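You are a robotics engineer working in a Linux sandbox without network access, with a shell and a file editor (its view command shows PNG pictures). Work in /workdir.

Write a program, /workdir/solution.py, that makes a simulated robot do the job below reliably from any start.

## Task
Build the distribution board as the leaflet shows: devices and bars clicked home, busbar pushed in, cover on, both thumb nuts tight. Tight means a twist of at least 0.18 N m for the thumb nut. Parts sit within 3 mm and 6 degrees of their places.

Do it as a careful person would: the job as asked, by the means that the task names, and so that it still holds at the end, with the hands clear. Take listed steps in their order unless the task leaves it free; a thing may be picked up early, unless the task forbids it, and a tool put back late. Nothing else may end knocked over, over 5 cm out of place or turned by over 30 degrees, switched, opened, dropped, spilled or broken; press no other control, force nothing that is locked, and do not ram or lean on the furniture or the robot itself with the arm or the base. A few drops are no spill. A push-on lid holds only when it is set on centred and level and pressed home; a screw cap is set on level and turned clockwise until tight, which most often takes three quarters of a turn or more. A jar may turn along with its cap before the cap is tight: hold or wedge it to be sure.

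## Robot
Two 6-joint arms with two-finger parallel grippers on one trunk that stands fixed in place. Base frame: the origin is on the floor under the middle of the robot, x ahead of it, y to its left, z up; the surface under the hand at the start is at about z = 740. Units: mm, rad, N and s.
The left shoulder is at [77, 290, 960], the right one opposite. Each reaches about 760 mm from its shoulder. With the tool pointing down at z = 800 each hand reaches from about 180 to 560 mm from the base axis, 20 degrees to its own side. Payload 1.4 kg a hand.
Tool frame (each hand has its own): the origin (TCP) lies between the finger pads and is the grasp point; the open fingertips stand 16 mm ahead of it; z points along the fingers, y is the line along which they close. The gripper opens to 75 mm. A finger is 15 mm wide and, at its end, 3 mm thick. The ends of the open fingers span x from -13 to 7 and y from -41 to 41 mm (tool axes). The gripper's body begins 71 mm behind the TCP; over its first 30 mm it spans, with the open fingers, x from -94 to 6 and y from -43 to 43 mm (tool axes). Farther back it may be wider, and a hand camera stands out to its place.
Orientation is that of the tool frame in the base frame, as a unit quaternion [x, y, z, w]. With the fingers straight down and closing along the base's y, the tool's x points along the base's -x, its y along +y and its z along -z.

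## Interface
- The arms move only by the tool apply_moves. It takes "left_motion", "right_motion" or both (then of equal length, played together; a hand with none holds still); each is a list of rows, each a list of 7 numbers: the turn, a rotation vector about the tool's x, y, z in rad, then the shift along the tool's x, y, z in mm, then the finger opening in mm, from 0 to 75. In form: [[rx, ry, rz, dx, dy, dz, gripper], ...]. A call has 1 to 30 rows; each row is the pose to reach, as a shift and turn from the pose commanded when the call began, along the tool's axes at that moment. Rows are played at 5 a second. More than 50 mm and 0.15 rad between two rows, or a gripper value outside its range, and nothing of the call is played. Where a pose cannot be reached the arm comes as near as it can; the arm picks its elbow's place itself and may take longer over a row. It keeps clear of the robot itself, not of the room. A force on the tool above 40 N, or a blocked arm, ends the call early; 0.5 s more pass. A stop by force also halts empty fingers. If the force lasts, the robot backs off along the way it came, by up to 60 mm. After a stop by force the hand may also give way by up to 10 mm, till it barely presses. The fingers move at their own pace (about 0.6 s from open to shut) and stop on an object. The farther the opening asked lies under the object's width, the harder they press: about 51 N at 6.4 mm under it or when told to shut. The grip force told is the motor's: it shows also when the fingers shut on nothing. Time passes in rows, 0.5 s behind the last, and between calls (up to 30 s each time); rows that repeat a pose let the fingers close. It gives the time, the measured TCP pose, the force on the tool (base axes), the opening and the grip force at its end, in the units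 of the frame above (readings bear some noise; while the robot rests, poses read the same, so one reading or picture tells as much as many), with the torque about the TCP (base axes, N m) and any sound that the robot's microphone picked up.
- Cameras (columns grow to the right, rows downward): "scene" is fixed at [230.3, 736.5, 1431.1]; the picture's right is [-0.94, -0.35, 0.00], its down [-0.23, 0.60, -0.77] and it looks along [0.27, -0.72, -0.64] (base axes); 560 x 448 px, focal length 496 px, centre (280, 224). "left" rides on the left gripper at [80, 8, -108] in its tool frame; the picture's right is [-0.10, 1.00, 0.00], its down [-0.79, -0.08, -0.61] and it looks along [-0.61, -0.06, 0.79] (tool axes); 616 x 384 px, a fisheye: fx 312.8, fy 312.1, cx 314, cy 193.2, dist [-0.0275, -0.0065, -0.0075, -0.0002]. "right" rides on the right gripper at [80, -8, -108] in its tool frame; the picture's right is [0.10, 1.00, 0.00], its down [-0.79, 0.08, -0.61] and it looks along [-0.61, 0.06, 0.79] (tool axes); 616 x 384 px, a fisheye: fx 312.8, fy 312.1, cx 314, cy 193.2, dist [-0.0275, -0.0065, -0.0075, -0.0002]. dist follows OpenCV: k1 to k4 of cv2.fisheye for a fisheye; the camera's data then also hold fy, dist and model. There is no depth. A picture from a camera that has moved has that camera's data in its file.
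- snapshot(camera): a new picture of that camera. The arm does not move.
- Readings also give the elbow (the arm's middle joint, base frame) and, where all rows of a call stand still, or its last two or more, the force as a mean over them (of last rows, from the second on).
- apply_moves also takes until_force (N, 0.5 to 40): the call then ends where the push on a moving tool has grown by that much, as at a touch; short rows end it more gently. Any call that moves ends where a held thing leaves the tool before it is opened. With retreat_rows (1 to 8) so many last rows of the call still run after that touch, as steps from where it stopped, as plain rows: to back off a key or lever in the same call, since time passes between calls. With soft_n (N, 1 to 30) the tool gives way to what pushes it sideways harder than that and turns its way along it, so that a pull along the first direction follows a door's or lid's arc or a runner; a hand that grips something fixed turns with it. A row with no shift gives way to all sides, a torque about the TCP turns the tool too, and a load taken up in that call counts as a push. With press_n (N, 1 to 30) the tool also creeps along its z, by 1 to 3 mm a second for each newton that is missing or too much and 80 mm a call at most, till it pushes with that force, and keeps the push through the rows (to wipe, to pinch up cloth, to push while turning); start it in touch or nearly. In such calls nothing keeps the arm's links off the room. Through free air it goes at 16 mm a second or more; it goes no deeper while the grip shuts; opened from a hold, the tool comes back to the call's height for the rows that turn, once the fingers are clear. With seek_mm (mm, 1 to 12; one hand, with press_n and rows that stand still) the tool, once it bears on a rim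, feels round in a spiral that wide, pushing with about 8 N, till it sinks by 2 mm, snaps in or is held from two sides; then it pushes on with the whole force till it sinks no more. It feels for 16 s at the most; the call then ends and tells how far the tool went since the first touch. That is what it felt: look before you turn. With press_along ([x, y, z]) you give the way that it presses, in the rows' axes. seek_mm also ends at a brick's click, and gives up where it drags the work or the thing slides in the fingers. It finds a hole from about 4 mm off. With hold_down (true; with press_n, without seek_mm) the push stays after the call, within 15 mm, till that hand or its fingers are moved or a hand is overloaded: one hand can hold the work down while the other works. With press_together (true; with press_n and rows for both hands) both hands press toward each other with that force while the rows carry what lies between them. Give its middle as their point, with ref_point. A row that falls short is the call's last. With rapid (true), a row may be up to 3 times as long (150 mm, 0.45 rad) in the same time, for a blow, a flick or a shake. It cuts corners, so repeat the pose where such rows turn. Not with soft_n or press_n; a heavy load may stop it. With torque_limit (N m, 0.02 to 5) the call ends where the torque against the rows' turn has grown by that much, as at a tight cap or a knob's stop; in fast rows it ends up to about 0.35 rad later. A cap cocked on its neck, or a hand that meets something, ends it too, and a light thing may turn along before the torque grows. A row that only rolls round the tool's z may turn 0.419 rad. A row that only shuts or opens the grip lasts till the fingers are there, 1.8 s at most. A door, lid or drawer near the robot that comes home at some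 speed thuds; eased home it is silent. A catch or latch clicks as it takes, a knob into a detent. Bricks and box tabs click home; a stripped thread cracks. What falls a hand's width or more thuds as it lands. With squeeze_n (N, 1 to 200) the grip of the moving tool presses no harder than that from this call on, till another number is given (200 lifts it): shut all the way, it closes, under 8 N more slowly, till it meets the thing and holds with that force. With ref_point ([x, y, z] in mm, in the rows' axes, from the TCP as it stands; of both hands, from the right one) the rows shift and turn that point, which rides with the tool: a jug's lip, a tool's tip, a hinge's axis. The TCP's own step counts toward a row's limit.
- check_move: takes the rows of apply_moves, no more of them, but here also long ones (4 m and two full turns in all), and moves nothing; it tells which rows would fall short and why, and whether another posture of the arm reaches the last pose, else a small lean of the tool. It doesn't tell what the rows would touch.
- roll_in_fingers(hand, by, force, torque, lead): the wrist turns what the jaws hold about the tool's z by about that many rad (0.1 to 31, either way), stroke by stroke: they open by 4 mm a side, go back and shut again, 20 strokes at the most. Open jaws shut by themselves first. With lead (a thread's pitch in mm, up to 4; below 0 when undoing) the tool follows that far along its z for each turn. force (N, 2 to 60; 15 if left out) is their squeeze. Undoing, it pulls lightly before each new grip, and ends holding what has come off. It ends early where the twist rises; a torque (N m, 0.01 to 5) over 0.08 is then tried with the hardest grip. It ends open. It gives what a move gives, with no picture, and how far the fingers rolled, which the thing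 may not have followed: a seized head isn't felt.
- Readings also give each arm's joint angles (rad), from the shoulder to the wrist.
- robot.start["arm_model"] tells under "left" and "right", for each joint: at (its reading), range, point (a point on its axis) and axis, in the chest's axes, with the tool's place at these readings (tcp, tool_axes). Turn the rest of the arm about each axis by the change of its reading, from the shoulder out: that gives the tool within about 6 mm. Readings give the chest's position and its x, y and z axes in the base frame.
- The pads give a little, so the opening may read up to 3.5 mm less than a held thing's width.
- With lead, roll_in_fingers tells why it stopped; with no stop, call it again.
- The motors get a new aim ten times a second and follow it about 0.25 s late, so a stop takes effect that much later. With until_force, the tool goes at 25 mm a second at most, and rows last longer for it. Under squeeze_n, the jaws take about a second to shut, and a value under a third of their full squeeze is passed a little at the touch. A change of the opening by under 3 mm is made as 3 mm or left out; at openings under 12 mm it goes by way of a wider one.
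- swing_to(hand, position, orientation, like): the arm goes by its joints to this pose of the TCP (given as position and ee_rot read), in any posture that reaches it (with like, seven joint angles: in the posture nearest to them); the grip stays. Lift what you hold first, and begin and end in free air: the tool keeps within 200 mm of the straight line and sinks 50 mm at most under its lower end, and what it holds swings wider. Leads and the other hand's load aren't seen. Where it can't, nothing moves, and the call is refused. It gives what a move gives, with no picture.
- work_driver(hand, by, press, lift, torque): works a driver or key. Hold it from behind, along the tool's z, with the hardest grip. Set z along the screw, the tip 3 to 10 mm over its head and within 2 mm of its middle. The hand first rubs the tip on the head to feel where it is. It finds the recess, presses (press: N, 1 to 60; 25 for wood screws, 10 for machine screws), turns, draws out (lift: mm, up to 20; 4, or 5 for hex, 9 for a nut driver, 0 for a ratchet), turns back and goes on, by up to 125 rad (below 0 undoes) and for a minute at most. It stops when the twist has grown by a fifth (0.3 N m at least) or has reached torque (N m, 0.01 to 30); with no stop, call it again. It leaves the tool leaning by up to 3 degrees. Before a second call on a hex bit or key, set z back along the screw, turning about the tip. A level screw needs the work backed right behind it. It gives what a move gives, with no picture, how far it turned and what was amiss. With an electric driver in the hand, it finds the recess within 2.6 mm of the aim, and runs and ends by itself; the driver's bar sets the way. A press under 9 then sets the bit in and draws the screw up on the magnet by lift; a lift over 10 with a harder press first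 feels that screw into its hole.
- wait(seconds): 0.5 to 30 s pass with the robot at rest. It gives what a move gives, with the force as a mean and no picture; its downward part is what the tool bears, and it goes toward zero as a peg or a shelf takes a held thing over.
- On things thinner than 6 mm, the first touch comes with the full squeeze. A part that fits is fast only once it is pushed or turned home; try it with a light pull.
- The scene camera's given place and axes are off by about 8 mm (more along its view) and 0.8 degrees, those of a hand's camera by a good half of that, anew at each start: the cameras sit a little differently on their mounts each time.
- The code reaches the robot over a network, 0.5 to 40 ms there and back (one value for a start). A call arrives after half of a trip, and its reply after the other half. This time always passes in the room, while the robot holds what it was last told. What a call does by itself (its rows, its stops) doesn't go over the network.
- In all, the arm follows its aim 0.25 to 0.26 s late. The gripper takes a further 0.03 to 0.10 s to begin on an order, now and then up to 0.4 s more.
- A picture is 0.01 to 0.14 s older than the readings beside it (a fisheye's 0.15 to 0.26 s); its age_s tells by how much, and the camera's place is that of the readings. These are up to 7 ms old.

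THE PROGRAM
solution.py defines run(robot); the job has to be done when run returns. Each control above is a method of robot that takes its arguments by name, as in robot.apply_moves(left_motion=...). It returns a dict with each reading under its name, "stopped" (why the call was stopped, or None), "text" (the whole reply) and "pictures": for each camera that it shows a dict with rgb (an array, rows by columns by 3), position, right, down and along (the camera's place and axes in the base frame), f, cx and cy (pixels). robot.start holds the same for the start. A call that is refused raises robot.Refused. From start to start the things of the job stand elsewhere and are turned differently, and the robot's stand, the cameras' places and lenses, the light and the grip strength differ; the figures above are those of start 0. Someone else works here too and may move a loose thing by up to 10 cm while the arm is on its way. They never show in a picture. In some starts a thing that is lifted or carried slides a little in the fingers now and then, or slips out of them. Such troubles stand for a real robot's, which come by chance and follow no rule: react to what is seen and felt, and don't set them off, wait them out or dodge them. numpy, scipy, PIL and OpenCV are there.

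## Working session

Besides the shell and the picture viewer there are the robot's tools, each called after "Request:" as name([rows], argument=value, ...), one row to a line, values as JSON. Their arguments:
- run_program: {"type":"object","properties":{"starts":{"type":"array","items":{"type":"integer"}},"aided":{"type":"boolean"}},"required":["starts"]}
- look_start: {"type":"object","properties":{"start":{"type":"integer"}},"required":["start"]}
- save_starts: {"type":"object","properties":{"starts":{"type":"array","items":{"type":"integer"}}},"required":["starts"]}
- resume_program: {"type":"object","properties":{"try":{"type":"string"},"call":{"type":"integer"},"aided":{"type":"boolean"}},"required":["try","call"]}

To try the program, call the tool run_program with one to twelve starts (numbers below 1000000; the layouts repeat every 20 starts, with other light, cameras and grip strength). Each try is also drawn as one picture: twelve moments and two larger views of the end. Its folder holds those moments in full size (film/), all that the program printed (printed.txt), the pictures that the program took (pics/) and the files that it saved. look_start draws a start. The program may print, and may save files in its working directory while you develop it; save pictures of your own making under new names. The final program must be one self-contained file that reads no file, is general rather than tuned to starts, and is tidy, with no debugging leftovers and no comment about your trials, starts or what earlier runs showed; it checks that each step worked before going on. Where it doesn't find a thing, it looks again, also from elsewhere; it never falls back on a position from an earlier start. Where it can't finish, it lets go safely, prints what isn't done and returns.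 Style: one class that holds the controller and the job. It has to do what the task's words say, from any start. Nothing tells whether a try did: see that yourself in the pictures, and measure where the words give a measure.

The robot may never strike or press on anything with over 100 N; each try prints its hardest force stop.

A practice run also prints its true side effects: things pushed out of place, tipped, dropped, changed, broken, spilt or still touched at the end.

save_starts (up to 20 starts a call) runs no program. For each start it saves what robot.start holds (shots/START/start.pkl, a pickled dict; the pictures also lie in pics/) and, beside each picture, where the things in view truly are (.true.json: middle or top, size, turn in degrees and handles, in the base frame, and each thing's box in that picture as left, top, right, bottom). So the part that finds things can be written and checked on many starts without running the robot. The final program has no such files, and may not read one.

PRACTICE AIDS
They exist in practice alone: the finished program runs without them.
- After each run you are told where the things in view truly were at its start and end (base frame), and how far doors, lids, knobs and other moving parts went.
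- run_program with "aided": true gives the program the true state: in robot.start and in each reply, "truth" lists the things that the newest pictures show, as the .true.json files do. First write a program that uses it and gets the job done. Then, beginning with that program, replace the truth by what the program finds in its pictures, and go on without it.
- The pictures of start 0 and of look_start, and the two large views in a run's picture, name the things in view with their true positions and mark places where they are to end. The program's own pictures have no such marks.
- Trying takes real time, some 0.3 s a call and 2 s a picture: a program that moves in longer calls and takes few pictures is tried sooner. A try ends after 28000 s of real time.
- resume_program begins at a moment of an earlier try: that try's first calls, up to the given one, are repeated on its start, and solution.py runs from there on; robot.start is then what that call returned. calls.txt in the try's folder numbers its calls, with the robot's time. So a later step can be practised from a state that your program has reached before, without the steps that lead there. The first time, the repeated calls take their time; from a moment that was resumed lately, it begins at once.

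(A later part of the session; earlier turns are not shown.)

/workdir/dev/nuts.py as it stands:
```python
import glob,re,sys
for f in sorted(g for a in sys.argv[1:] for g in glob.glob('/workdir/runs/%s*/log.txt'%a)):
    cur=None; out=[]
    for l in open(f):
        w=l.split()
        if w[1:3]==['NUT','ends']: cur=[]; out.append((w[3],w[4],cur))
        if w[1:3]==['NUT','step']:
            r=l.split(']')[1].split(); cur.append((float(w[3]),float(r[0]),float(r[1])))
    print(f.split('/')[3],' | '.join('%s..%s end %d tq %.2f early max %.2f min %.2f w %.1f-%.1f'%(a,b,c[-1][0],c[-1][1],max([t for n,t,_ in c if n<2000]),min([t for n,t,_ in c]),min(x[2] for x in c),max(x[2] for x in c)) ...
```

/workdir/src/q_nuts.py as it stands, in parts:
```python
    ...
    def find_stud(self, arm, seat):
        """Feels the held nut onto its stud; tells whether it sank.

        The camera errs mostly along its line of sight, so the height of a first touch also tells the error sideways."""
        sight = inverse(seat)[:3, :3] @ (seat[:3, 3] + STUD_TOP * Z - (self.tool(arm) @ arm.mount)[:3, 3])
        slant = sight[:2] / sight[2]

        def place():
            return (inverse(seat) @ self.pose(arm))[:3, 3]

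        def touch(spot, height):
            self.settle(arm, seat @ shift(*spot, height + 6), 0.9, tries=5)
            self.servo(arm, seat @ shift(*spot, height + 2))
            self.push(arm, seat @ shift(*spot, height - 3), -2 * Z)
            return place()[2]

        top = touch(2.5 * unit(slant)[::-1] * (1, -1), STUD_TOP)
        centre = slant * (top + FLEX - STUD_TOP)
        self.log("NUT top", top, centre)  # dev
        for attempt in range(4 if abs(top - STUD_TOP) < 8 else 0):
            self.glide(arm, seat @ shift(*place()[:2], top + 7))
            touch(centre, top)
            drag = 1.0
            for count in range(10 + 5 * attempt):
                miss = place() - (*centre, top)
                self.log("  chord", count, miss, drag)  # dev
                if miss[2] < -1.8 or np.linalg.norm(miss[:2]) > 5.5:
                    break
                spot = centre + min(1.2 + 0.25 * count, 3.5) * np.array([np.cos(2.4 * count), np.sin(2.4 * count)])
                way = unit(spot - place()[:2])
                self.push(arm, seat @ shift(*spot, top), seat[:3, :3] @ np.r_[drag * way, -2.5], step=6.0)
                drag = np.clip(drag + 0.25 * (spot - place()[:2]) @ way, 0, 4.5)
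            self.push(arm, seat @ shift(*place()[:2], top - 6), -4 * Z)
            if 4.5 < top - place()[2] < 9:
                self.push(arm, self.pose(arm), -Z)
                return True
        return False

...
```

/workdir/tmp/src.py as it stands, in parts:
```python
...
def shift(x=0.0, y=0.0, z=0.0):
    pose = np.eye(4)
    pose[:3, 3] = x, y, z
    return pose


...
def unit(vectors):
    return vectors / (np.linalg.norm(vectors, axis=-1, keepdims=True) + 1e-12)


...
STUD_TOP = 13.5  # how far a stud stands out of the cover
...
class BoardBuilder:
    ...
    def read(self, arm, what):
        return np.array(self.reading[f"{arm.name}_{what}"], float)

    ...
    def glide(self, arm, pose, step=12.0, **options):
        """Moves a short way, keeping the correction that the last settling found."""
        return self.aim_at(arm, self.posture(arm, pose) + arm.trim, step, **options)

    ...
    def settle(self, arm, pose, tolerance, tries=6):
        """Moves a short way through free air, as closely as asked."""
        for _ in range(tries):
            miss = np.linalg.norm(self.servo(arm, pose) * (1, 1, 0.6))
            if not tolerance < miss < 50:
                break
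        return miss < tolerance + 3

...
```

```bash
cd /workdir; cat src/b_models.py; cat dev/hooks.py; cat dev/build.py; cat dev/raw.sh dev/ev.sh
```

```text
# ---------------------------------------------------------------- the board and its parts
# Board frame: x along the rail to the right, y away from the robot, z up from the plate. Parts have the same axes.

COLOURS = {
    "table": (185, 135, 90), "plate": (170, 173, 172), "steel": (190, 190, 190), "slate": (75, 75, 76),
    "grey": (135, 135, 136), "black": (48, 47, 46), "white": (225, 220, 208), "red": (190, 42, 38),
    "blue": (48, 85, 175), "green": (45, 135, 60), "yellow": (215, 175, 40), "orange": (235, 120, 35),
    "brown": (120, 68, 42), "brass": (195, 150, 60), "copper": (190, 105, 55),
}
PAINTS = list(COLOURS)
TABLE_TOP = 740.0
PLATE = 8.0


def rim(paint, x, y, z, wall):
    """Four walls around an opening, from their outer ranges."""
    return (box(paint, x, (y[0], y[0] + wall), z) + box(paint, x, (y[1] - wall, y[1]), z)
            + box(paint, (x[0], x[0] + wall), y, z) + box(paint, (x[1] - wall, x[1]), y, z))


def board_pieces():
    pieces = box("plate", 150, 85, (-PLATE, 0)) + box("steel", (-104.5, 118), 17.3, (0, 7))
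    pieces += box("slate", (-114, -104.5), 25.5, (0, 35))
    for x in range(-90, 100, 25):
        pieces += box("slate", (x - 7, x + 7), 3, (6.9, 7.1))
    for x in (-29, 55):
        pieces += box("slate", (x - 6, x + 6), (-78, -40), (0, 20))
    for side in (-1, 1):
        pieces += rim("black", sorted((24 * side, 86.5 * side)), (53.8, 74.2), (0, 3.5), 2.8)
        pieces += prism("steel", 6, 7.5, (0, 49), shift(133 * side) @ turn(Z, 30))
        pieces += box("steel", 2.4, 2.4, (49, 65), shift(133 * side))
    return pieces


BOARD = shape(board_pieces())
TABLE = shape(box("table", (100, 1000), 900, (TABLE_TOP - 50, TABLE_TOP)), spacing=500)
CLUTTER = shape(box("table", (100, 1000), 900, (0, TABLE_TOP + 80)), spacing=500)  # where parts not yet found may be
HEAP = shape(box("table", 130, 60, (0, 125)), spacing=500)  # where a part that fell on the board may be
LEAFLET_STAND = shape(box("white", (0, 150), 212, (0, 330), turn(Y, 25.7)), spacing=500)
TRUNK = shape(box("grey", (-200, 172), 440, (0, 862)) + box("grey", (-4, 124), (236, 364), (0, 1030))
              + box("grey", (-4, 124), (-364, -236), (0, 1030)), spacing=500)
SHELF = shape(box("grey", (-200, 166), 440, (840, 862)), spacing=500)  # the top of the trunk, which can hide the table


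def rail_body(paint, half_width, half_length=38, height=46):
    """A housing with the notch that takes the rail."""
    return (box(paint, half_width, half_length, (5, height)) + box(paint, half_width, (-half_length, -18), (0, 5))
            + box(paint, half_width, (18, half_length), (0, 5)))


def device_pieces(half_width, nose, lever):
    half_lever = half_width - 3.4
    return (rail_body("white", half_width) + box(nose, half_width - 0.3, 22.3, (46, 68))
            + box("black", half_lever - 0.6, (-15, 1), (67.9, 68.2)) + box(lever, half_lever, (-15.6, -9.3), (68, 75))
            + box("white", half_width - 1.2, (10.5, 19.8), (67.9, 68.2)))


def hold(axis, width, x=(0,), y=(0,), z=(0,)):
    """A way to take a part: the line along which the fingers close, the width there, and places for the pads."""
    return axis, width, list(itertools.product(x, y, z))


def entry(depth, button=None, way=-Z, aside=(0, 0, 0), snug=(0, 0, 0), lead=8):
    """How a part goes into its seat: the way, how far before the seat it engages, the side that is free, the side
    where it abuts, and how much earlier it has to be in line. A part that has to click has a spot for a fingertip."""
    return Record(depth=depth, button=button, way=way, aside=np.array(aside, float), snug=snug, lead=depth + lead)


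def rail_entry(button):
    return entry(5, button, aside=(1, 0.25, 0), snug=-X, lead=18)


def kind(name, pieces, fitting, holds, stances, twins=1, mark=None):
    """A sort of part. Stances are the ways it can rest on the table, and twins is its symmetry about z."""
    form = shape(pieces)
    return Record(name=name, grips=None, form=form, entry=fitting, holds=holds, mark=mark, middle=(form.low + form.high) / 2,
                  stances=[shift(z=-carry(stance, form.corners)[..., 2].min()) @ stance for stance in stances],
                  twins=[turn(Z, 360 * k / twins) for k in range(twins)])


def distinct(sorts):
    return list({sort.name: sort for sort in sorts}.values())


def housing_holds(half_width):
    return [hold(X, 2 * half_width, y=(-24, 0, 24), z=(34,)), hold(Z, 46, np.array([-4, 0, 4]) * (half_width // 8), (-33, 33), (23,))]


def device(name, half_width, nose, lever, extra=()):
    holds = [hold(Y, 44.6, x=np.arange(-6.0, 6.1, 3) * (half_width // 8), z=(59.5, 62)), hold(X, 2 * half_width, z=(56,))]
    return kind(name, device_pieces(half_width, nose, lever) + list(extra), rail_entry((-3 * (half_width > 9), 10, 68)),
                holds + housing_holds(half_width), [UPRIGHT, *ON_SIDE, *ON_END], mark=CLIP)


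def breaker(colour):
    return device(colour + " breaker", 8.8, colour, "grey" if colour == "black" else "black")


def terminal_bar(name, colour):
    return kind(name, box(colour, 28, 7, (0, 15.5)) + box("brass", 25, 3.4, (15.5, 21.5)), entry(3.5, (0, 0, 22.5)),
                [hold(X, 56, y=(-5, -2.5, 0, 2.5, 5), z=(8, 12, 16)), hold(Z, 21.5, (-12, 0, 12), (-5, -3, 3, 5), (10.7,)),
                 hold(Y, 14, z=(11, 15))], [UPRIGHT, turn(X, 90)], twins=2)


UPRIGHT, UPSIDE_DOWN = np.eye(4), turn(X, 180)
ON_SIDE, ON_END = [turn(Y, -90), turn(Y, 90)], [turn(X, 90), turn(X, -90)]
# Small yellow or green marks tell which way round a part lies: their poses, and the turns that keep the part's outline.
CLIP = Record(pose=shift(0, -39.6, 1.5) @ turn(X, 90), flips=[UPRIGHT, turn(Z, 180)])
STRIPE = Record(pose=shift(60, -50, 2.5), flips=CLIP.flips)
WINDOW = Record(pose=shift(z=32) @ turn(Z, 90), flips=[shift(z=16) @ turn(X, 90 * k) @ shift(z=-16) for k in range(4)])

MAIN_SWITCH = device("main switch", 17.7, "red", "red")
LEAKAGE_BREAKER = device("earth leakage breaker", 17.7, "white", "blue", box("orange", (5, 14), (3, 9), (68, 70.3)))
YELLOW, BLUE, GREEN, BLACK = (breaker(colour) for colour in ("yellow", "blue", "green", "black"))
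NEUTRAL_BAR, EARTH_BAR = terminal_bar("neutral bar", "blue"), terminal_bar("earth bar", "green")
SOCKET = kind("arrester socket", rail_body("white", 8.8)
              + [piece for side in (-1, 1) for piece in box("grey", 8.8, sorted((17.8 * side, 22 * side)), (46, 62))
                 + box("grey", sorted((7 * side, 8.8 * side)), 17.8, (46, 54.5))],
              rail_entry((0, 0, 46)), [hold(Y, 44, x=(-6, -3, 0, 3, 6), z=(57, 59))] + housing_holds(8.8),
              [UPRIGHT, *ON_SIDE, *ON_END, UPSIDE_DOWN], mark=CLIP)
END_STOP = kind("end stop", rail_body("brown", 4.9, 26, 34), rail_entry((0.5, 0, 34)),
                [hold(Y, 52, x=(-8, -5, -2, 0, 2, 5, 8), z=(17, 25)), hold(Z, 29, (5, 7), z=(19.5,)), hold(X, 9.8, z=(22,))],
                [UPRIGHT, ON_SIDE[0], UPSIDE_DOWN], twins=2)
CARTRIDGE = kind("arrester cartridge", box("orange", 6.3, 17, (0, 32)) + box("green", 3.5, 7, (31.9, 32.2)), entry(16, (0, 0, 32)),
                 [hold(Y, 34, x=(-6, -3, 0, 3, 6), z=(16, 26, 29)), hold(Z, 32, x=(-5, -3, 3, 5), z=(16,)), hold(X, 12.6, z=(20, 24))],
                 [UPRIGHT, ON_SIDE[0], *ON_END, UPSIDE_DOWN], twins=2, mark=WINDOW)
BUSBAR = kind("busbar", box("grey", 63, 5, (0, 14)) + box("grey", 8, (-24, -5), (0, 14))
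              + [piece for x in range(-54, 55, 18) for piece in box("copper", (x - 3, x + 3), (5, 16), (6, 8))],
              entry(11, way=Y, aside=Z), [hold(X, 16, y=(-16, -19), z=(9, 11, 13)), hold(Y, 29, y=(-9.5,), z=(17,))], [UPRIGHT])
COVER = kind("cover", [piece for side in (-1, 1) for piece in box("white", 147, sorted((23.5 * side, 58 * side)), (0, 2.5))
                       + box("white", sorted((105 * side, 147 * side)), 23.5, (0, 2.5))
                       + box("slate", 23, sorted((42.5 * side, 53.5 * side)), (2.5, 22.5))
                       + box("yellow", sorted((28 * side, 143 * side)), (-55, -45), (2.4, 2.6))],
             entry(31), [hold(Y, 11, y=(-48, 48), z=(14,)), hold(X, 46, y=(-48, 48), z=(14,))], [UPRIGHT], mark=STRIPE)
STUD_TOP = 13.5  # how far a stud stands out of the cover
NUT = kind("thumb nut", prism("black", 12, 13.1, (3, 12.5)) + prism("brass", 8, 7.5, (0, 3)), entry(STUD_TOP),
           [hold(turn(Z, angle)[:3, 1], 25.3, z=(9.5, 11.5) if angle % 90 else (3, 6, 9.5, 11.5)) for angle in range(0, 180, 30)],
           [UPRIGHT, UPSIDE_DOWN, ON_END[0]], twins=12)

# The leaflet's steps: each part with its seat on the board.
RAIL_LEVEL = 2.0
LEAFLET = [(NEUTRAL_BAR, shift(-55.2, 64)), (EARTH_BAR, shift(55.2, 64)),
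           (MAIN_SWITCH, shift(-86.5, 0, RAIL_LEVEL)), (LEAKAGE_BREAKER, shift(-50.5, 0, RAIL_LEVEL)),
           *((sort, shift(-23.5 + 18 * k, 0, RAIL_LEVEL)) for k, sort in enumerate((YELLOW, BLUE, GREEN, BLUE, BLACK, GREEN))),
           (SOCKET, shift(84.5, 0, RAIL_LEVEL)), (END_STOP, shift(98.5, 0, RAIL_LEVEL)),
           (CARTRIDGE, shift(84.5, 0, RAIL_LEVEL + 46)), (BUSBAR, shift(12.5, -43, 20)), (COVER, shift(z=49)),
           (NUT, shift(-133, 0, 51.5)), (NUT, shift(133, 0, 51.5))]
SORTS = distinct(sort for sort, _ in LEAFLET)
import pickle, time, os, json
np.set_printoptions(precision=2,suppress=True,linewidth=220)
_LOG=open('log.txt','w',buffering=1); _N=[0]; _T0=time.time()
class Counting:
    def __init__(self,r): self.r=r; self.start=r.start; self.Refused=r.Refused
    def __getattr__(self,k):
        f=getattr(self.r,k)
        def g(**kw): _N[0]+=1; return f(**kw)
        return g
def _log(self,*a): print('%.1f'%self.reading['clock'],*[('%.2f'%x if isinstance(x,float) else x) for x in a],file=_LOG)
def _extra(r): return ' | '.join(l[:300] for l in r['text'].split('\n') if not l.startswith(('left_','right_','chest','clock','stops so','right joints','left joints')))
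LIMIT=2400
def _log_move(self,arm,rows,options):
    if self.reading['clock']>LIMIT: raise RuntimeError('time limit')
    r=self.reading; m=self.read_pose(arm)
    _log(self,'  #%d'%_N[0],arm.name[0],len(rows),'rows',m[:3,3].round(1),'err',(m[:3,3]-arm.aim[:3,3]).round(1),'F',self.read(arm,'ft_force'),'w',r[arm.name+'_width'],'g',r[arm.name+'_grasp_force'],options or '',_extra(r))
_V=[0]
def _log_view(self,view,reply):
    view.n=_V[0]; _V[0]+=1; a=view.arm
    self.truth=reply.get('truth')
    pickle.dump(dict(hand=a.name,rgb=reply['pictures'][a.name]['rgb'],lens=a.lens,opening=view.opening,angles=view.angles,chain=a.chain,errors=a.errors,mount=a.mount,board=self.board,truth=reply.get('truth'),clock=self.reading['clock'],grip=a.grip,held=a.held and a.held.sort.name,loose=[(p.sort.name,p.pose) for p in self.loose],mounted=[(p.sort.name,p.seat) for p in self.mounted],other=[(o.chain,o.errors,self.angles(o)) for o in self.arms if o is not a][0]),open('v%03d.pkl'%view.n,'wb'))
    _log(self,'  #%d'%_N[0],'view',view.n,a.name)
def _log_plan(self,p,m):
    lean=lambda P:np.degrees(np.arccos(-(P@m.grip)[2,2]))
    self.log('PLAN',p.sort.name,m.arm.name,m.cost,'w',m.width,'lean',lean(p.pose),lean(self.board@m.seat if m.place is None else m.place),'skew',m.skew,'at',middle_of(p).round(),'seat' if m.place is None else m.place[:3,3],'real %.0f cpu %.0f'%(time.time()-_T0,time.process_time()))
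_SHARED={**{s.name:s for s,_ in LEAFLET},**{'seat%d'%k:s for k,(_,s) in enumerate(LEAFLET)}}
def _checkpoint(self,tag,**extra):
    class P(pickle.Pickler):
        def persistent_id(s,o):
            for k,v in _SHARED.items():
                if v is o: return k
    with open('cp%04d.pkl'%_N[0],'wb') as f: P(f).dump(({k:v for k,v in self.__dict__.items() if k not in('robot','reading','views')},extra))
    self.log('CHECKPOINT',tag,_N[0])
def restore(robot,run,call):
    class U(pickle.Unpickler):
        def persistent_load(s,k): return _SHARED[k]
    d,extra=U(open('/workdir/runs/%s/cp%04d.pkl'%(run,call),'rb')).load()
    b=BoardBuilder.__new__(BoardBuilder); b.__dict__.update(d); b.robot=Counting(robot); b.reading=robot.start; _N[0]=call
    return b,Record(**extra)
BoardBuilder.log=_log; BoardBuilder.log_move=_log_move; BoardBuilder.log_view=_log_view; BoardBuilder.log_plan=_log_plan; BoardBuilder.checkpoint=_checkpoint
BoardBuilder.probe=lambda *a:''
import sys,glob,re
def source():
    src=''
    for f in sorted(glob.glob('/workdir/src/[a-z]_*.py')):
        t=open(f).read().strip('\n')
        src+=('' if not src else '\n\n' if t.startswith('    ') else '\n\n\n')+t
    return src+'\n'
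if __name__=='__main__':
    # build.py final | build.py dev [experiment.py ...] [NAME=value ...]
    src=source()
    if sys.argv[1]=='final':
        src=''.join(l for l in src.splitlines(True) if not l.rstrip().endswith('# dev'))
    else:
        src+='\n\n'+open('/workdir/dev/hooks.py').read()+''.join('\n'+(f+'\n' if '=' in f else open('/workdir/dev/'+f).read()) for f in sys.argv[2:])
    compile(src,'solution.py','exec'); open('/workdir/solution.py','w').write(src); print(len(src.splitlines()),'lines')
#!/bin/bash
awk -v a=$2 -v b=$3 '$1>=a && $1<=b' /workdir/runs/$1/log.txt | sed -E 's/ +/ /g; s/\[ /[/g; s/ \]/]/g; s/; the commanded.*//; s/\.00//g; s/ rows//' | grep -v "${4:-XXX}" | cut -c1-150
#!/bin/bash
# ev.sh run [from] [to] : events only
awk -v a=${2:-0} -v b=${3:-99999} '$1>=a && $1<=b' /workdir/runs/$1/log.txt | grep -E "PLAN|LOST|NONE|pop|EARLY|WONT|FOUND|ODD|HUNT|DRAG|DROP|GONE|BLOCKED|Error|force on|SHOVE|CHECK " | awk '!($2=="FOUND" && $1<150)' | sed -E 's/ real [0-9]+ cpu [0-9]+//; s/np.float64//g; s/(\.[0-9])[0-9]+/\1/g; s/\.0?([] ])/\1/g; s/ +/ /g; s/\[ /[/g; s/ \]/]/g; s/; the commanded.*//; s/earth leakage breaker/RCD/; s/ breaker//; s/arrester //; s/ skew 0//; s/ rows \[[^]]*\]//; s/ w [0-9.]+ g [0-9.]+//; s/\[\(.*\)\]//; s/right/R/; s/left/L/' | cut -c1-110
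```

```bash
cd /workdir; for r in runs/03[1-5]*; do echo "$r: $(grep -E 'NUT top|chord|NUT ends' $r/log.txt | awk '{ if ($2=="NUT" && $3=="top") {printf "\n   top %s c %s %s |", $4,$5,$6; n=0} else if ($2=="chord") {last=$0; n++} else {sub(/^[0-9.]+ +chord/,"",last); printf " n=%d last %s => ends", n, last}}' | sed -E 's/ +/ /g')"; done | cut -c1-150
```

```text
runs/031_start200: 
runs/031_start203: 
 top 10.77 c [-1.7 -0.79] | n=7 last 6 [ 0.29 -1.69 -4.23] 1.18 => ends
 top 11.57 c [0.5 1. | n=6 last 5 [-0.68 0.62 -2.82] 0.58 => ends
runs/031_start207: 
 top 10.94 c [-1.45 -0.69] | n=1 last 0 [-0.23 -1.63 -5.49] 1.00 => ends
runs/031_start211: 
runs/032_start220: 
 top 11.10 c [0.14 1.43] | n=1 last 0 [ 0.34 -0.59 -5.81] 1.00 => ends
 top 7.81 c [ 3.64 | n=1 last 0 [-0.94 1.08 -4.09] 1.00 => ends
runs/032_start225: 
 top 11.30 c [0.75 1.11] | n=3 last 2 [-1.72 1.65 -5.55] 0.49 => ends
 top 10.83 c [1.58 1. |
 top 10.74 c [1.56 0.97] | n=4 last 3 [ 1.5 -0.96 -4.6 ] 0.94 => ends
runs/032_start231: 
 top 13.91 c [1.14 1.71] | n=24 last 13 [-5.83 -2.27 -4.95] 1.78 => ends
 top 9.88 c [ 1.42 | n=1 last 0 [ 0.49 0.78 -4.16] 1.00 => ends
runs/032_start232: 
runs/033_start222: 
runs/033_start229: 
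runs/033_start234: 
runs/033_start236: 
runs/034_start241: 
 top 12.47 c [-0.14 0.12] | n=1 last 0 [ 0.78 0.77 -5.59] 1.00 => ends
 top 13.49 c [-0.65 -0.42] | n=7 last 6 [-0.41 -2.58 -5.36] 1.57 => ends
runs/034_start242: 
 top 12.73 c [-0.01 -0.02] | n=1 last 0 [ 0.34 -0.87 -4.28] 1.00 => ends
 top 12.32 c [-0.03 0.45] | n=4 last 3 [ 1.68 -1.43 -3.27] 0.39 => ends
runs/034_start244: 
 top 7.07 c [ 4.35 |
 top 14.05 c [-1.06 0.72] | n=1 last 0 [-0.71 -0.15 -5.78] 1.00 => ends
 top 7.72 c [7.48 4.98] |
 top 12.05 c [0.81 0.53] | n=11 last 0 [-2.79 -1.61 -3.26] 1.00 => ends
runs/034_start246: 
 top 13.27 c [0.42 0.2 | n=8 last 7 [ 0.25 3. -3.84] 0.65 => ends
 top 12.05 c [0.59 0.03] | n=1 last 0 [-0.08 -1.56 -5.73] 1.00 => ends
runs/035_start247: 
 top 14.44 c [-1.46 -0.62] | n=1 last 0 [-1.03 0.04 -3.2 ] 1.00 => ends
 top 13.72 c [-0.06 0.97] | n=3 last 2 [-2.89 0.77 -2.97] 0.55 => ends
runs/035_start248: 
 top 11.80 c [-0.39 0.79] | n=1 last 0 [ 0.83 -0.75 -5.14] 1.00 => ends
 top 11.24 c [-0.59 1.18] | n=9 last 0 [-0.42 0.52 -5.08] 1.00 => ends
 top 13.03 c [0.21 0.16] | n=1 last 0 [ 0.37 1.35 -1.86] 1.00 => ends
runs/035_start249: 
 top 11.97 c [-0.32 -0.46] | n=8 last 7 [-1.83 4.02 -4.32] 0.69 => ends
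 top 10.71 c [-0.84 -1.25] | n=3 last 2 [-1.42 2.27 -5.37] 0.88 => ends
 top 7.77 c [1.9 3.61] |
 top 14.35 c [-0.64 -1.19] | n=9 last 8 [-0.05 -0.04 -4.45] 0.98 => ends
runs/035_start250: 
 top 13.65 c [ 0.83 | n=4 last 3 [ 1.22 -2.16 -3.77] 0.84 => ends
 top 12.04 c [-0.61 0.07] | n=8 last 7 [-0.84 3.77 -3.94] 0.67 => ends
 top 13.34 c [ 0.42 | n=3 last 2 [-1.59 -1.05 -3.78] 0.98 => ends
runs/035_start252: 
 top 12.71 c [0.01 0.02] | n=1 last 0 [ 0.37 1.65 -5.94] 1.00 => ends
 top 12.05 c [-0.4 -0.93] | n=9 last 8 [ 1.52 -0.92 -5.99] 1.94 => ends
 top 7.41 c [ 2.92 | n=22 last 11 [15.45 -2.77 -2.98] 0.00 => ends
 top 7.71 c [3.79 2.67] |
 top 8.07 c [3.4 2.37] | n=15 last 9 [ 7.63 14.01 0.69] 0.00 => ends
 top 12.21 c [ 0.19 | n=13 last 0 [ 0.12 3.08 -5.73] 1.00 => ends
runs/035_start253: 
 top 6.49 c [-5.06 -2.36] | n=9 last 8 [ 9.58 -18.94 -3.33] 0.00 => ends
 top 9.98 c [-0.17 -2.42] |
 top 12.36 c [-0.02 -0.3 | n=2 last 1 [ 1.27 0.02 -5.38] 0.99 => ends
 top 13.15 c [ 0.19 | n=1 last 0 [ 0.54 -0.28 -5.5 ] 1.00 => ends
runs/035_start254: 
 top 11.99 c [-0.05 -0.68] | n=1 last 0 [-1.35 -0.32 -5.62] 1.00 => ends
 top 12.19 c [0.66 0.44] | n=1 last 0 [-2.06 -2.56 -5.49] 1.00 => ends
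runs/035_start255: 
 top 5.93 c [-2.89 5.79] |
 top 12.49 c [-0.09 0.18] | n=1 last 0 [ 1.55 -0.56 -3.05] 1.00 => ends
 top 12.76 c [-0.03 0.04] | n=1 last 0 [-0.8 0.15 -5.91] 1.00 => ends
```

```bash
cd /workdir; python - <<'E'
p='src/q_nuts.py'; s=open(p).read()
s=s.replace('''        def touch(spot, height):
            self.settle(''','''        def touch(spot, height):
            self.glide(arm, seat @ shift(*place()[:2], height + 7))
            self.settle(''')
s=s.replace('''        top = touch(2.5 * unit(slant)[::-1] * (1, -1), STUD_TOP)
''','''        # Of two touches this far apart, at least one meets the stud's top rather than the hole.
        tops = [touch(unit(slant)[::-1] * (aside, -aside), STUD_TOP) for aside in (3, -3)]  # dev
        top = max(tops)  # dev
''')
s=s.replace('''        top = max(tops)  # dev
''','''        top = max(tops)
''').replace('''for aside in (3, -3)]  # dev''','''for aside in (3, -3)]''')
s=s.replace('self.log("NUT top", top, centre)','self.log("NUT top", top, centre, min(tops))')
s=s.replace('''            self.glide(arm, seat @ shift(*place()[:2], top + 7))
            touch(centre, top)''','''            touch(centre, top)''')
s=s.replace('''            if 4.5 < top - place()[2] < 9:''','''            if 4.5 < top - place()[2] < 9 and np.linalg.norm(place()[:2] - centre) < 9:''')
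s=s.replace("so the height of a first touch also tells","so the height of a touch also tells")
open(p,'w').write(s)
E
sed -n 1,40p src/q_nuts.py; python dev/build.py dev LIMIT=3500
```

```text
    # ---- thumb nuts

    def find_stud(self, arm, seat):
        """Feels the held nut onto its stud; tells whether it sank.

        The camera errs mostly along its line of sight, so the height of a touch also tells the error sideways."""
        sight = inverse(seat)[:3, :3] @ (seat[:3, 3] + STUD_TOP * Z - (self.tool(arm) @ arm.mount)[:3, 3])
        slant = sight[:2] / sight[2]

        def place():
            return (inverse(seat) @ self.pose(arm))[:3, 3]

        def touch(spot, height):
            self.glide(arm, seat @ shift(*place()[:2], height + 7))
            self.settle(arm, seat @ shift(*spot, height + 6), 0.9, tries=5)
            self.servo(arm, seat @ shift(*spot, height + 2))
            self.push(arm, seat @ shift(*spot, height - 3), -2 * Z)
            return place()[2]

        # Of two touches this far apart, at least one meets the stud's top rather than the hole.
        tops = [touch(unit(slant)[::-1] * (aside, -aside), STUD_TOP) for aside in (3, -3)]
        top = max(tops)
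        centre = slant * (top + FLEX - STUD_TOP)
        self.log("NUT top", top, centre, min(tops))  # dev
        for attempt in range(4 if abs(top - STUD_TOP) < 8 else 0):
            touch(centre, top)
            drag = 1.0
            for count in range(10 + 5 * attempt):
                miss = place() - (*centre, top)
                self.log("  chord", count, miss, drag)  # dev
                if miss[2] < -1.8 or np.linalg.norm(miss[:2]) > 5.5:
                    break
                spot = centre + min(1.2 + 0.25 * count, 3.5) * np.array([np.cos(2.4 * count), np.sin(2.4 * count)])
                way = unit(spot - place()[:2])
                self.push(arm, seat @ shift(*spot, top), seat[:3, :3] @ np.r_[drag * way, -2.5], step=6.0)
                drag = np.clip(drag + 0.25 * (spot - place()[:2]) @ way, 0, 4.5)
            self.push(arm, seat @ shift(*place()[:2], top - 6), -4 * Z)
            if 4.5 < top - place()[2] < 9 and np.linalg.norm(place()[:2] - centre) < 9:
                self.push(arm, self.pose(arm), -Z)
                return True
2369 lines
```

Request:
run_program(starts=[256,257,258,259,276,277,278,279])

```text
start 256: the program ran to its end; ended at 2139 s after 1606 calls; force stops 1, the hardest at 40 N; side effects: none; picture: runs/036_start256/film.png
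truly, at the start (base frame, mm): comb busbar middle [639.0, -3.0, 747.0], turned 95.0 degrees; board cover middle [676.0, -373.0, 751.0], turned 179.0 degrees; main switch middle [482.0, 407.0, 758.0], turned 59.0 degrees; earth leakage breaker middle [739.0, 217.0, 758.0], turned -2.0 degrees; circuit breaker middle [652.0, 316.0, 777.0], turned -70.0 degrees; circuit breaker middle [608.0, 182.0, 777.0], turned -109.0 degrees; circuit breaker middle [540.0, 231.0, 777.0], turned -93.0 degrees; circuit breaker middle [391.0, 233.0, 777.0], turned -97.0 degrees; circuit breaker middle [388.0, 301.0, 777.0], turned -73.0 degrees; circuit breaker middle [508.0, 291.0, 777.0], turned -80.0 degrees; arrester socket middle [596.0, -229.0, 749.0], turned -5.0 degrees; end stop middle [219.0, -119.0, 745.0], turned 112.0 degrees; arrester cartridge middle [369.0, -55.0, 747.0], turned -174.0 degrees; neutral bar middle [349.0, -322.0, 747.0], turned 140.0 degrees; earth bar middle [377.0, 9.0, 747.0], turned 98.0 degrees; thumb nut middle [486.0, -352.0, 746.0], turned 120.0 degrees
truly, at the end (base frame, mm): comb busbar middle [444.0, -45.0, 770.0], turned -86.0 degrees; board cover middle [639.0, -450.0, 751.0], turned 177.0 degrees; main switch middle [495.0, 56.0, 788.0], turned -90.0 degrees; earth leakage breaker middle [495.0, 20.0, 788.0], turned -90.0 degrees; circuit breaker middle [495.0, -7.0, 788.0], turned -90.0 degrees; circuit breaker middle [495.0, -61.0, 788.0], turned -90.0 degrees; circuit breaker middle [495.0, -43.0, 788.0], turned -90.0 degrees; circuit breaker middle [495.0, -25.0, 788.0], turned -90.0 degrees; circuit breaker middle [495.0, -79.0, 788.0], turned -90.0 degrees; circuit breaker middle [495.0, -97.0, 788.0], turned -90.0 degrees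; arrester socket middle [495.0, -115.0, 782.0], turned -90.0 degrees; end stop middle [495.0, -129.0, 768.0], turned -90.0 degrees; arrester cartridge middle [495.0, -115.0, 813.0], turned -91.0 degrees; neutral bar middle [559.0, 25.0, 759.0], turned 90.0 degrees; earth bar middle [559.0, -85.0, 759.0], turned 90.0 degrees; thumb nut middle [486.0, -352.0, 746.0], turned 120.0 degrees
Not done: busbar
Not done: cover
Not done: thumb nut
Not done: thumb nut

start 257: the program ran to its end; ended at 1822 s after 1395 calls; force stops 0; side effects: none; picture: runs/036_start257/film.png
truly, at the start (base frame, mm): comb busbar middle [647.0, -52.0, 747.0], turned 88.0 degrees; board cover middle [629.0, -413.0, 751.0], turned -174.0 degrees; main switch middle [339.0, 234.0, 758.0], turned 60.0 degrees; earth leakage breaker middle [328.0, 106.0, 758.0], turned -50.0 degrees; circuit breaker middle [543.0, 230.0, 777.0], turned -111.0 degrees; circuit breaker middle [469.0, 162.0, 777.0], turned -92.0 degrees; circuit breaker middle [447.0, 230.0, 777.0], turned -90.0 degrees; circuit breaker middle [438.0, 328.0, 777.0], turned -78.0 degrees; circuit breaker middle [447.0, 280.0, 777.0], turned -90.0 degrees; circuit breaker middle [575.0, 295.0, 777.0], turned -106.0 degrees; arrester socket middle [318.0, -155.0, 749.0], turned -67.0 degrees; end stop middle [494.0, -248.0, 745.0], turned 147.0 degrees; arrester cartridge middle [429.0, -305.0, 747.0], turned 82.0 degrees; neutral bar middle [578.0, -241.0, 747.0], turned 17.0 degrees; earth bar middle [602.0, 154.0, 747.0], turned -45.0 degrees; thumb nut middle [332.0, -25.0, 746.0], turned 106.0 degrees
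truly, at the end (base frame, mm): comb busbar middle [448.0, -44.0, 776.0], turned 90.0 degrees; board cover middle [495.0, -30.0, 809.0], turned -91.0 degrees; main switch middle [495.0, 56.0, 788.0], turned -90.0 degrees; earth leakage breaker middle [495.0, 20.0, 788.0], turned -90.0 degrees; circuit breaker middle [495.0, -7.0, 788.0], turned -90.0 degrees; circuit breaker middle [495.0, -25.0, 788.0], turned -90.0 degrees; circuit breaker middle [495.0, -43.0, 788.0], turned -90.0 degrees; circuit breaker middle [495.0, -61.0, 788.0], turned -90.0 degrees; circuit breaker middle [495.0, -79.0, 788.0], turned -90.0 degrees; circuit breaker middle [495.0, -97.0, 788.0], turned -90.0 degrees; arrester socket middle [495.0, -115.0, 782.0], turned -90.0 degrees; end stop middle [495.0, -129.0, 768.0], turned -90.0 degrees; arrester cartridge middle [495.0, -115.0, 813.0], turned -90.0 degrees; thumb nut middle [495.0, 102.0, 807.0], turned 34.0 degrees; thumb nut middle [495.0, -162.0, 807.0], turned -149.0 degrees

start 258: the program ran to its end; ended at 1682 s after 1250 calls; force stops 0; side effects: none; picture: runs/036_start258/film.png
truly, at the start (base frame, mm): comb busbar middle [584.0, -251.0, 747.0], turned 44.0 degrees; board cover middle [439.0, -427.0, 751.0], turned 12.0 degrees; main switch middle [335.0, 62.0, 758.0], turned 133.0 degrees; earth leakage breaker middle [295.0, 236.0, 758.0], turned 53.0 degrees; circuit breaker middle [580.0, 268.0, 777.0], turned -91.0 degrees; circuit breaker middle [541.0, 131.0, 777.0], turned -123.0 degrees; circuit breaker middle [446.0, 121.0, 777.0], turned -119.0 degrees; circuit breaker middle [448.0, 322.0, 777.0], turned -101.0 degrees; circuit breaker middle [417.0, 240.0, 777.0],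 turned -117.0 degrees; circuit breaker middle [601.0, 184.0, 777.0], turned -90.0 degrees; arrester socket middle [312.0, -69.0, 749.0], turned -119.0 degrees; end stop middle [262.0, -176.0, 745.0], turned -144.0 degrees; arrester cartridge middle [380.0, -270.0, 747.0], turned -173.0 degrees; neutral bar middle [693.0, -245.0, 747.0], turned -179.0 degrees; earth bar middle [677.0, 320.0, 747.0], turned -31.0 degrees; thumb nut middle [354.0, -180.0, 746.0], turned -87.0 degrees
truly, at the end (base frame, mm): comb busbar middle [448.0, -92.0, 776.0], turned -90.0 degrees; board cover middle [496.0, -81.0, 809.0], turned -90.0 degrees; main switch middle [495.0, 6.0, 788.0], turned -90.0 degrees; earth leakage breaker middle [495.0, -30.0, 788.0], turned -90.0 degrees; circuit breaker middle [495.0, -57.0, 788.0], turned -90.0 degrees; circuit breaker middle [495.0, -111.0, 788.0], turned -90.0 degrees; circuit breaker middle [495.0, -93.0, 788.0], turned -90.0 degrees; circuit breaker middle [495.0, -75.0, 788.0], turned -90.0 degrees; circuit breaker middle [495.0, -129.0, 788.0], turned -90.0 degrees; circuit breaker middle [495.0, -147.0, 788.0], turned -90.0 degrees; arrester socket middle [495.0, -165.0, 782.0], turned -90.0 degrees; end stop middle [495.0, -179.0, 768.0], turned -90.0 degrees; arrester cartridge middle [495.0, -165.0, 813.0], turned -90.0 degrees; thumb nut middle [495.0, 52.0, 807.0], turned -98.0 degrees; thumb nut middle [495.0, -212.0, 807.0], turned -106.0 degrees; folded orange t-shirt middle [-33.0, 639.0, 769.0], turned 1.0 degrees

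start 259: the program ran to its end; ended at 1840 s after 1353 calls; force stops 0; side effects: none; picture: runs/036_start259/film.png
truly, at the start (base frame, mm): comb busbar middle [357.0, -91.0, 747.0], turned 136.0 degrees; board cover middle [443.0, -417.0, 751.0], turned -2.0 degrees; main switch middle [320.0, 33.0, 758.0], turned 164.0 degrees; earth leakage breaker middle [641.0, 60.0, 777.0], turned 1.0 degrees; circuit breaker middle [554.0, 227.0, 777.0], turned -112.0 degrees; circuit breaker middle [545.0, 158.0, 777.0], turned -102.0 degrees; circuit breaker middle [444.0, 154.0, 777.0], turned -100.0 degrees; circuit breaker middle [461.0, 359.0, 777.0], turned -126.0 degrees; circuit breaker middle [332.0, 287.0, 777.0], turned -116.0 degrees; circuit breaker middle [557.0, 325.0, 777.0], turned -110.0 degrees; arrester socket middle [379.0, -184.0, 749.0], turned -141.0 degrees; end stop middle [271.0, -212.0, 745.0], turned 71.0 degrees; arrester cartridge middle [635.0, -23.0, 747.0], turned 24.0 degrees; neutral bar middle [620.0, -193.0, 747.0], turned 52.0 degrees; earth bar middle [645.0, 344.0, 747.0], turned 99.0 degrees; thumb nut middle [443.0, -270.0, 746.0], turned 32.0 degrees
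truly, at the end (base frame, mm): comb busbar middle [448.0, -44.0, 776.0], turned -90.0 degrees; board cover middle [495.0, -31.0, 809.0], turned -91.0 degrees; main switch middle [495.0, 56.0, 788.0], turned -90.0 degrees; earth leakage breaker middle [495.0, 20.0, 788.0], turned -90.0 degrees; circuit breaker middle [495.0, -7.0, 788.0], turned -90.0 degrees; circuit breaker middle [495.0, -25.0, 788.0], turned -90.0 degrees; circuit breaker middle [495.0, -43.0, 788.0], turned -90.0 degrees; circuit breaker middle [495.0, -61.0, 788.0], turned -89.0 degrees; circuit breaker middle [495.0, -79.0, 788.0], turned -90.0 degrees; circuit breaker middle [495.0, -97.0, 788.0], turned -90.0 degrees; arrester socket middle [495.0, -115.0, 782.0], turned -90.0 degrees; arrester cartridge middle [495.0, -115.0, 812.0], turned -90.0 degrees; thumb nut middle [495.0, 102.0, 807.0], turned 173.0 degrees; thumb nut middle [495.0, -162.0, 807.0], turned -132.0 degrees; folded orange t-shirt middle [-33.0, 689.0, 769.0], turned 1.0 degrees; folded orange t-shirt middle [-36.0, 696.0, 749.0], turned -1.0 degrees

start 276: the program ran to its end; ended at 2090 s after 1591 calls; force stops 0; side effects: none; picture: runs/036_start276/film.png
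truly, at the start (base frame, mm): comb busbar middle [639.0, -4.0, 747.0], turned 95.0 degrees; board cover middle [676.0, -373.0, 751.0], turned 179.0 degrees; main switch middle [482.0, 407.0, 758.0], turned 59.0 degrees; earth leakage breaker middle [739.0, 217.0, 758.0], turned -2.0 degrees; circuit breaker middle [652.0, 315.0, 777.0], turned -70.0 degrees; circuit breaker middle [608.0, 182.0, 777.0], turned -109.0 degrees; circuit breaker middle [540.0, 231.0, 777.0], turned -93.0 degrees; circuit breaker middle [391.0, 233.0, 777.0], turned -97.0 degrees; circuit breaker middle [388.0, 301.0, 777.0], turned -73.0 degrees; circuit breaker middle [508.0, 291.0, 777.0], turned -80.0 degrees; arrester socket middle [596.0, -229.0, 749.0], turned -5.0 degrees; end stop middle [219.0, -119.0, 745.0], turned 112.0 degrees; arrester cartridge middle [369.0, -55.0, 747.0], turned -174.0 degrees; neutral bar middle [349.0, -322.0, 747.0], turned 139.0 degrees; earth bar middle [377.0, 9.0, 747.0], turned 98.0 degrees; thumb nut middle [486.0, -352.0, 746.0], turned 120.0 degrees
truly, at the end (base frame, mm): comb busbar middle [448.0, -44.0, 776.0], turned -90.0 degrees; board cover middle [495.0, -31.0, 809.0], turned -90.0 degrees; main switch middle [495.0, 56.0, 788.0], turned -90.0 degrees; earth leakage breaker middle [495.0, 20.0, 788.0], turned -90.0 degrees; circuit breaker middle [495.0, -7.0, 788.0], turned -90.0 degrees; circuit breaker middle [495.0, -61.0, 788.0], turned -90.0 degrees; circuit breaker middle [495.0, -43.0, 788.0], turned -90.0 degrees; circuit breaker middle [495.0, -25.0, 788.0], turned -90.0 degrees; circuit breaker middle [495.0, -79.0, 788.0], turned -90.0 degrees; circuit breaker middle [495.0, -97.0, 788.0], turned -90.0 degrees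; arrester socket middle [495.0, -115.0, 782.0], turned -90.0 degrees; arrester cartridge middle [495.0, -116.0, 813.0], turned -90.0 degrees; thumb nut middle [495.0, -162.0, 807.0], turned 106.0 degrees; thumb nut middle [495.0, 102.0, 807.0], turned 177.0 degrees; folded orange t-shirt middle [-33.0, 689.0, 769.0], turned 1.0 degrees; folded orange t-shirt middle [-36.0, 696.0, 749.0], turned -1.0 degrees

start 277: the program ran to its end; ended at 1684 s after 1274 calls; force stops 0; side effects: none; picture: runs/036_start277/film.png
truly, at the start (base frame, mm): comb busbar middle [647.0, -52.0, 747.0], turned 88.0 degrees; board cover middle [629.0, -413.0, 751.0], turned -174.0 degrees; main switch middle [339.0, 234.0, 758.0], turned 60.0 degrees; earth leakage breaker middle [328.0, 106.0, 758.0], turned -50.0 degrees; circuit breaker middle [543.0, 230.0, 777.0], turned -111.0 degrees; circuit breaker middle [469.0, 162.0, 777.0], turned -92.0 degrees; circuit breaker middle [447.0, 230.0, 777.0], turned -90.0 degrees; circuit breaker middle [438.0, 328.0, 777.0], turned -78.0 degrees; circuit breaker middle [447.0, 280.0, 777.0], turned -90.0 degrees; circuit breaker middle [575.0, 295.0, 777.0], turned -106.0 degrees; arrester socket middle [318.0, -155.0, 749.0], turned -67.0 degrees; end stop middle [494.0, -248.0, 745.0], turned 147.0 degrees; arrester cartridge middle [429.0, -305.0, 747.0], turned 82.0 degrees; neutral bar middle [578.0, -241.0, 747.0], turned 17.0 degrees; earth bar middle [602.0, 154.0, 747.0], turned -45.0 degrees; thumb nut middle [332.0, -25.0, 746.0], turned 106.0 degrees
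truly, at the end (base frame, mm): comb busbar middle [447.0, -42.0, 776.0], turned -90.0 degrees; board cover middle [495.0, -30.0, 809.0], turned -90.0 degrees; main switch middle [495.0, 56.0, 788.0], turned -90.0 degrees; earth leakage breaker middle [495.0, 20.0, 788.0], turned -90.0 degrees; circuit breaker middle [495.0, -7.0, 788.0], turned -90.0 degrees; circuit breaker middle [495.0, -25.0, 788.0], turned -90.0 degrees; circuit breaker middle [495.0, -43.0, 788.0], turned -90.0 degrees; circuit breaker middle [495.0, -61.0, 788.0], turned -90.0 degrees; circuit breaker middle [495.0, -79.0, 788.0], turned -90.0 degrees; circuit breaker middle [495.0, -97.0, 788.0], turned -90.0 degrees; arrester socket middle [495.0, -115.0, 782.0], turned -90.0 degrees; arrester cartridge middle [495.0, -115.0, 813.0], turned -90.0 degrees; thumb nut middle [495.0, 102.0, 807.0], turned 119.0 degrees; thumb nut middle [495.0, -162.0, 807.0], turned -156.0 degrees

start 278: the program ran to its end; ended at 1676 s after 1256 calls; force stops 0; side effects: none; picture: runs/036_start278/film.png
truly, at the start (base frame, mm): comb busbar middle [584.0, -251.0, 747.0], turned 44.0 degrees; board cover middle [439.0, -427.0, 751.0], turned 12.0 degrees; main switch middle [335.0, 62.0, 758.0], turned 133.0 degrees; earth leakage breaker middle [295.0, 236.0, 758.0], turned 53.0 degrees; circuit breaker middle [580.0, 268.0, 777.0], turned -91.0 degrees; circuit breaker middle [541.0, 131.0, 777.0], turned -123.0 degrees; circuit breaker middle [446.0, 121.0, 777.0], turned -119.0 degrees; circuit breaker middle [448.0, 322.0, 777.0], turned -101.0 degrees; circuit breaker middle [417.0, 240.0, 777.0], turned -117.0 degrees; circuit breaker middle [601.0, 184.0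, 777.0], turned -90.0 degrees; arrester socket middle [312.0, -69.0, 749.0], turned -119.0 degrees; end stop middle [262.0, -176.0, 745.0], turned -144.0 degrees; arrester cartridge middle [380.0, -270.0, 747.0], turned -173.0 degrees; neutral bar middle [693.0, -245.0, 747.0], turned -179.0 degrees; earth bar middle [677.0, 320.0, 747.0], turned -31.0 degrees; thumb nut middle [354.0, -180.0, 746.0], turned -87.0 degrees
truly, at the end (base frame, mm): comb busbar middle [447.0, -93.0, 776.0], turned -90.0 degrees; board cover middle [496.0, -81.0, 809.0], turned -90.0 degrees; main switch middle [495.0, 6.0, 788.0], turned -90.0 degrees; earth leakage breaker middle [495.0, -30.0, 788.0], turned -90.0 degrees; circuit breaker middle [495.0, -57.0, 788.0], turned -90.0 degrees; circuit breaker middle [495.0, -111.0, 788.0], turned -90.0 degrees; circuit breaker middle [495.0, -93.0, 788.0], turned -90.0 degrees; circuit breaker middle [495.0, -75.0, 788.0], turned -90.0 degrees; circuit breaker middle [495.0, -129.0, 788.0], turned -90.0 degrees; circuit breaker middle [495.0, -147.0, 788.0], turned -90.0 degrees; arrester socket middle [495.0, -165.0, 782.0], turned -90.0 degrees; end stop middle [495.0, -179.0, 768.0], turned -90.0 degrees; arrester cartridge middle [495.0, -166.0, 813.0], turned -90.0 degrees; thumb nut middle [495.0, 52.0, 807.0], turned -112.0 degrees; thumb nut middle [495.0, -212.0, 807.0], turned -110.0 degrees; folded orange t-shirt middle [-33.0, 639.0, 769.0], turned 1.0 degrees

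start 279: the program ran to its end; ended at 1781 s after 1357 calls; force stops 0; side effects: none; picture: runs/036_start279/film.png
truly, at the start (base frame, mm): comb busbar middle [357.0, -91.0, 747.0], turned 136.0 degrees; board cover middle [443.0, -417.0, 751.0], turned -2.0 degrees; main switch middle [320.0, 33.0, 758.0], turned 164.0 degrees; earth leakage breaker middle [641.0, 60.0, 777.0], turned 1.0 degrees; circuit breaker middle [554.0, 227.0, 777.0], turned -112.0 degrees; circuit breaker middle [545.0, 158.0, 777.0], turned -102.0 degrees; circuit breaker middle [444.0, 154.0, 777.0], turned -100.0 degrees; circuit breaker middle [461.0, 359.0, 777.0], turned -126.0 degrees; circuit breaker middle [332.0, 287.0, 777.0], turned -116.0 degrees; circuit breaker middle [557.0, 325.0, 777.0], turned -110.0 degrees; arrester socket middle [379.0, -184.0, 749.0], turned -141.0 degrees; end stop middle [271.0, -212.0, 745.0], turned 71.0 degrees; arrester cartridge middle [635.0, -23.0, 747.0], turned 24.0 degrees; neutral bar middle [620.0, -193.0, 747.0], turned 52.0 degrees; earth bar middle [645.0, 344.0, 747.0], turned 99.0 degrees; thumb nut middle [443.0, -270.0, 746.0], turned 32.0 degrees
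truly, at the end (base frame, mm): comb busbar middle [448.0, -42.0, 776.0], turned -90.0 degrees; board cover middle [495.0, -31.0, 809.0], turned -91.0 degrees; main switch middle [495.0, 56.0, 788.0], turned -90.0 degrees; earth leakage breaker middle [495.0, 20.0, 788.0], turned -90.0 degrees; circuit breaker middle [495.0, -7.0, 788.0], turned -90.0 degrees; circuit breaker middle [495.0, -25.0, 788.0], turned -90.0 degrees; circuit breaker middle [495.0, -43.0, 788.0], turned -90.0 degrees; circuit breaker middle [495.0, -61.0, 788.0], turned -90.0 degrees; circuit breaker middle [495.0, -79.0, 788.0], turned -90.0 degrees; circuit breaker middle [495.0, -97.0, 788.0], turned -90.0 degrees; arrester socket middle [495.0, -115.0, 782.0], turned -90.0 degrees; arrester cartridge middle [495.0, -115.0, 813.0], turned -90.0 degrees; thumb nut middle [495.0, 102.0, 807.0], turned 128.0 degrees; thumb nut middle [495.0, -162.0, 807.0], turned -120.0 degrees; folded orange t-shirt middle [-33.0, 689.0, 769.0], turned 1.0 degrees
```

```bash
cd /workdir; bash dev/ev.sh 036_start256 1200; for r in runs/036*; do echo "$r: $(grep -c LOST $r/log.txt) lost; $(grep -E 'NUT top' $r/log.txt | awk '{printf "%s/%s ", $4, $NF}')"; done; python dev/nuts.py 036
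```

```text
1215.4 LOST blue 0 44.6
1236.6 FOUND blue [286 -459.6 777.5] [0 0 1] 0.5 0.6
1236.6 PLAN blue R 1.5 w 44.6 lean 10 10 at [286 -460 778] seat
1277.2 PLAN black L 3.6 w 44.6 lean 35 35 at [384 302 778] seat
1300.5 PLAN black L 8 w 17.6 lean 5 5 at [377 321 778] [320 100 740]
1323.3 PLAN black R 1.4 w 44.6 lean 10 10 at [320 102 778] seat
1361.8 PLAN green L 8 w 17.6 lean 5 5 at [505 292 778] [320 100 740]
1386.7 PLAN green R 1.3 w 44.6 lean 5 5 at [319 102 778] seat
1423.5 PLAN socket R 3.7 w 44 lean 35 55 at [595 -230 749] seat
1464.8 PLAN end stop R 14.8 w 52 lean 30 30 at [216 -119 745] [288.5 -405.2 744.9]
1474.4 #1170 r 1 err [0.6 -0.9 3.3] F [0.3 0.5 0.5] stopped in row 1 (R hand): the force on the tool passed it
1474.4 BLOCKED PICK
1475.7 PLAN end stop R 15.1 w 29 lean 15 15 at [217 -119 745] [282.9 -276.7 744.9]
1496.3 PLAN end stop R 5.7 w 52 lean 35 55 at [282 -260 745] seat
1533 PLAN cartridge R 12.1 w 32 lean 5 5 at [367 -55 746] [277.2 -64.1 746.3]
1556.1 PLAN cartridge R 4.5 w 34 lean 45 45 at [279 -81 746] seat
1613.7 PLAN busbar L 3.1 w 16 lean 45 45 at [279 19 747] seat
1675.6 PLAN busbar R 1.9 w 16 lean 50.3 50 at [442 -43 772] seat
1694.6 LOST busbar 0 16
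1719.7 HUNT [439.1 -47.6 772.8] False
1770.1 HUNT [439.1 -47.6 772.8] False
1770.1 ODD [540 -448 740]
1801.5 HUNT [540 -448 740] False
1864 HUNT [439.1 -47.6 772.8] False
1920.7 HUNT [439.1 -47.6 772.8] False
1979.6 HUNT [439.1 -47.6 772.8] False
2041 HUNT [439.1 -47.6 772.8] False
2105.3 HUNT [439.1 -47.6 772.8] False
runs/036_start256: 4 lost; 
runs/036_start257: 1 lost; 12.29/6.56 13.42/13.40 
runs/036_start258: 1 lost; 13.56/6.92 13.89/13.79 
runs/036_start259: 1 lost; 11.95/8.93 12.00/11.85 
runs/036_start276: 0 lost; 12.56/12.45 12.41/12.24 
runs/036_start277: 1 lost; 12.99/11.55 12.95/12.59 
runs/036_start278: 0 lost; 12.43/12.20 13.41/13.16 
runs/036_start279: 0 lost; 12.31/12.14 11.71/11.19 
036_start256 
036_start257 85..-140 end 2337 tq 0.58 early max 0.22 min -0.04 w 22.9-24.2 | 100..-125 end 2231 tq 0.63 early max 0.19 min -0.04 w 23.2-24.8
036_start258 70..-110 end 2211 tq 0.62 early max 0.10 min -0.02 w 23.0-23.4 | 80..-100 end 2202 tq 0.54 early max 0.08 min -0.03 w 23.2-23.4
036_start259 90..-135 end 2290 tq 0.77 early max 0.14 min -0.04 w 22.9-23.7 | 95..-85 end 2229 tq 0.67 early max 0.08 min -0.04 w 22.9-23.7
036_start276 75..-105 end 2205 tq 0.54 early max 0.11 min -0.01 w 23.0-23.6 | 55..-125 end 2201 tq 0.54 early max 0.09 min -0.02 w 23.0-23.2
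036_start277 85..-140 end 2204 tq 0.52 early max 0.08 min -0.03 w 22.8-23.6 | 100..-125 end 2239 tq 0.60 early max 0.13 min -0.03 w 22.8-24.7
036_start278 70..-110 end 2225 tq 0.54 early max 0.10 min -0.01 w 23.0-24.8 | 80..-100 end 2208 tq 0.61 early max 0.08 min -0.04 w 23.2-23.2
036_start279 90..-135 end 2336 tq 0.66 early max 0.15 min 0.00 w 22.9-23.2 | 95..-85 end 2216 tq 0.63 early max 0.21 min -0.03 w 23.2-23.4
```

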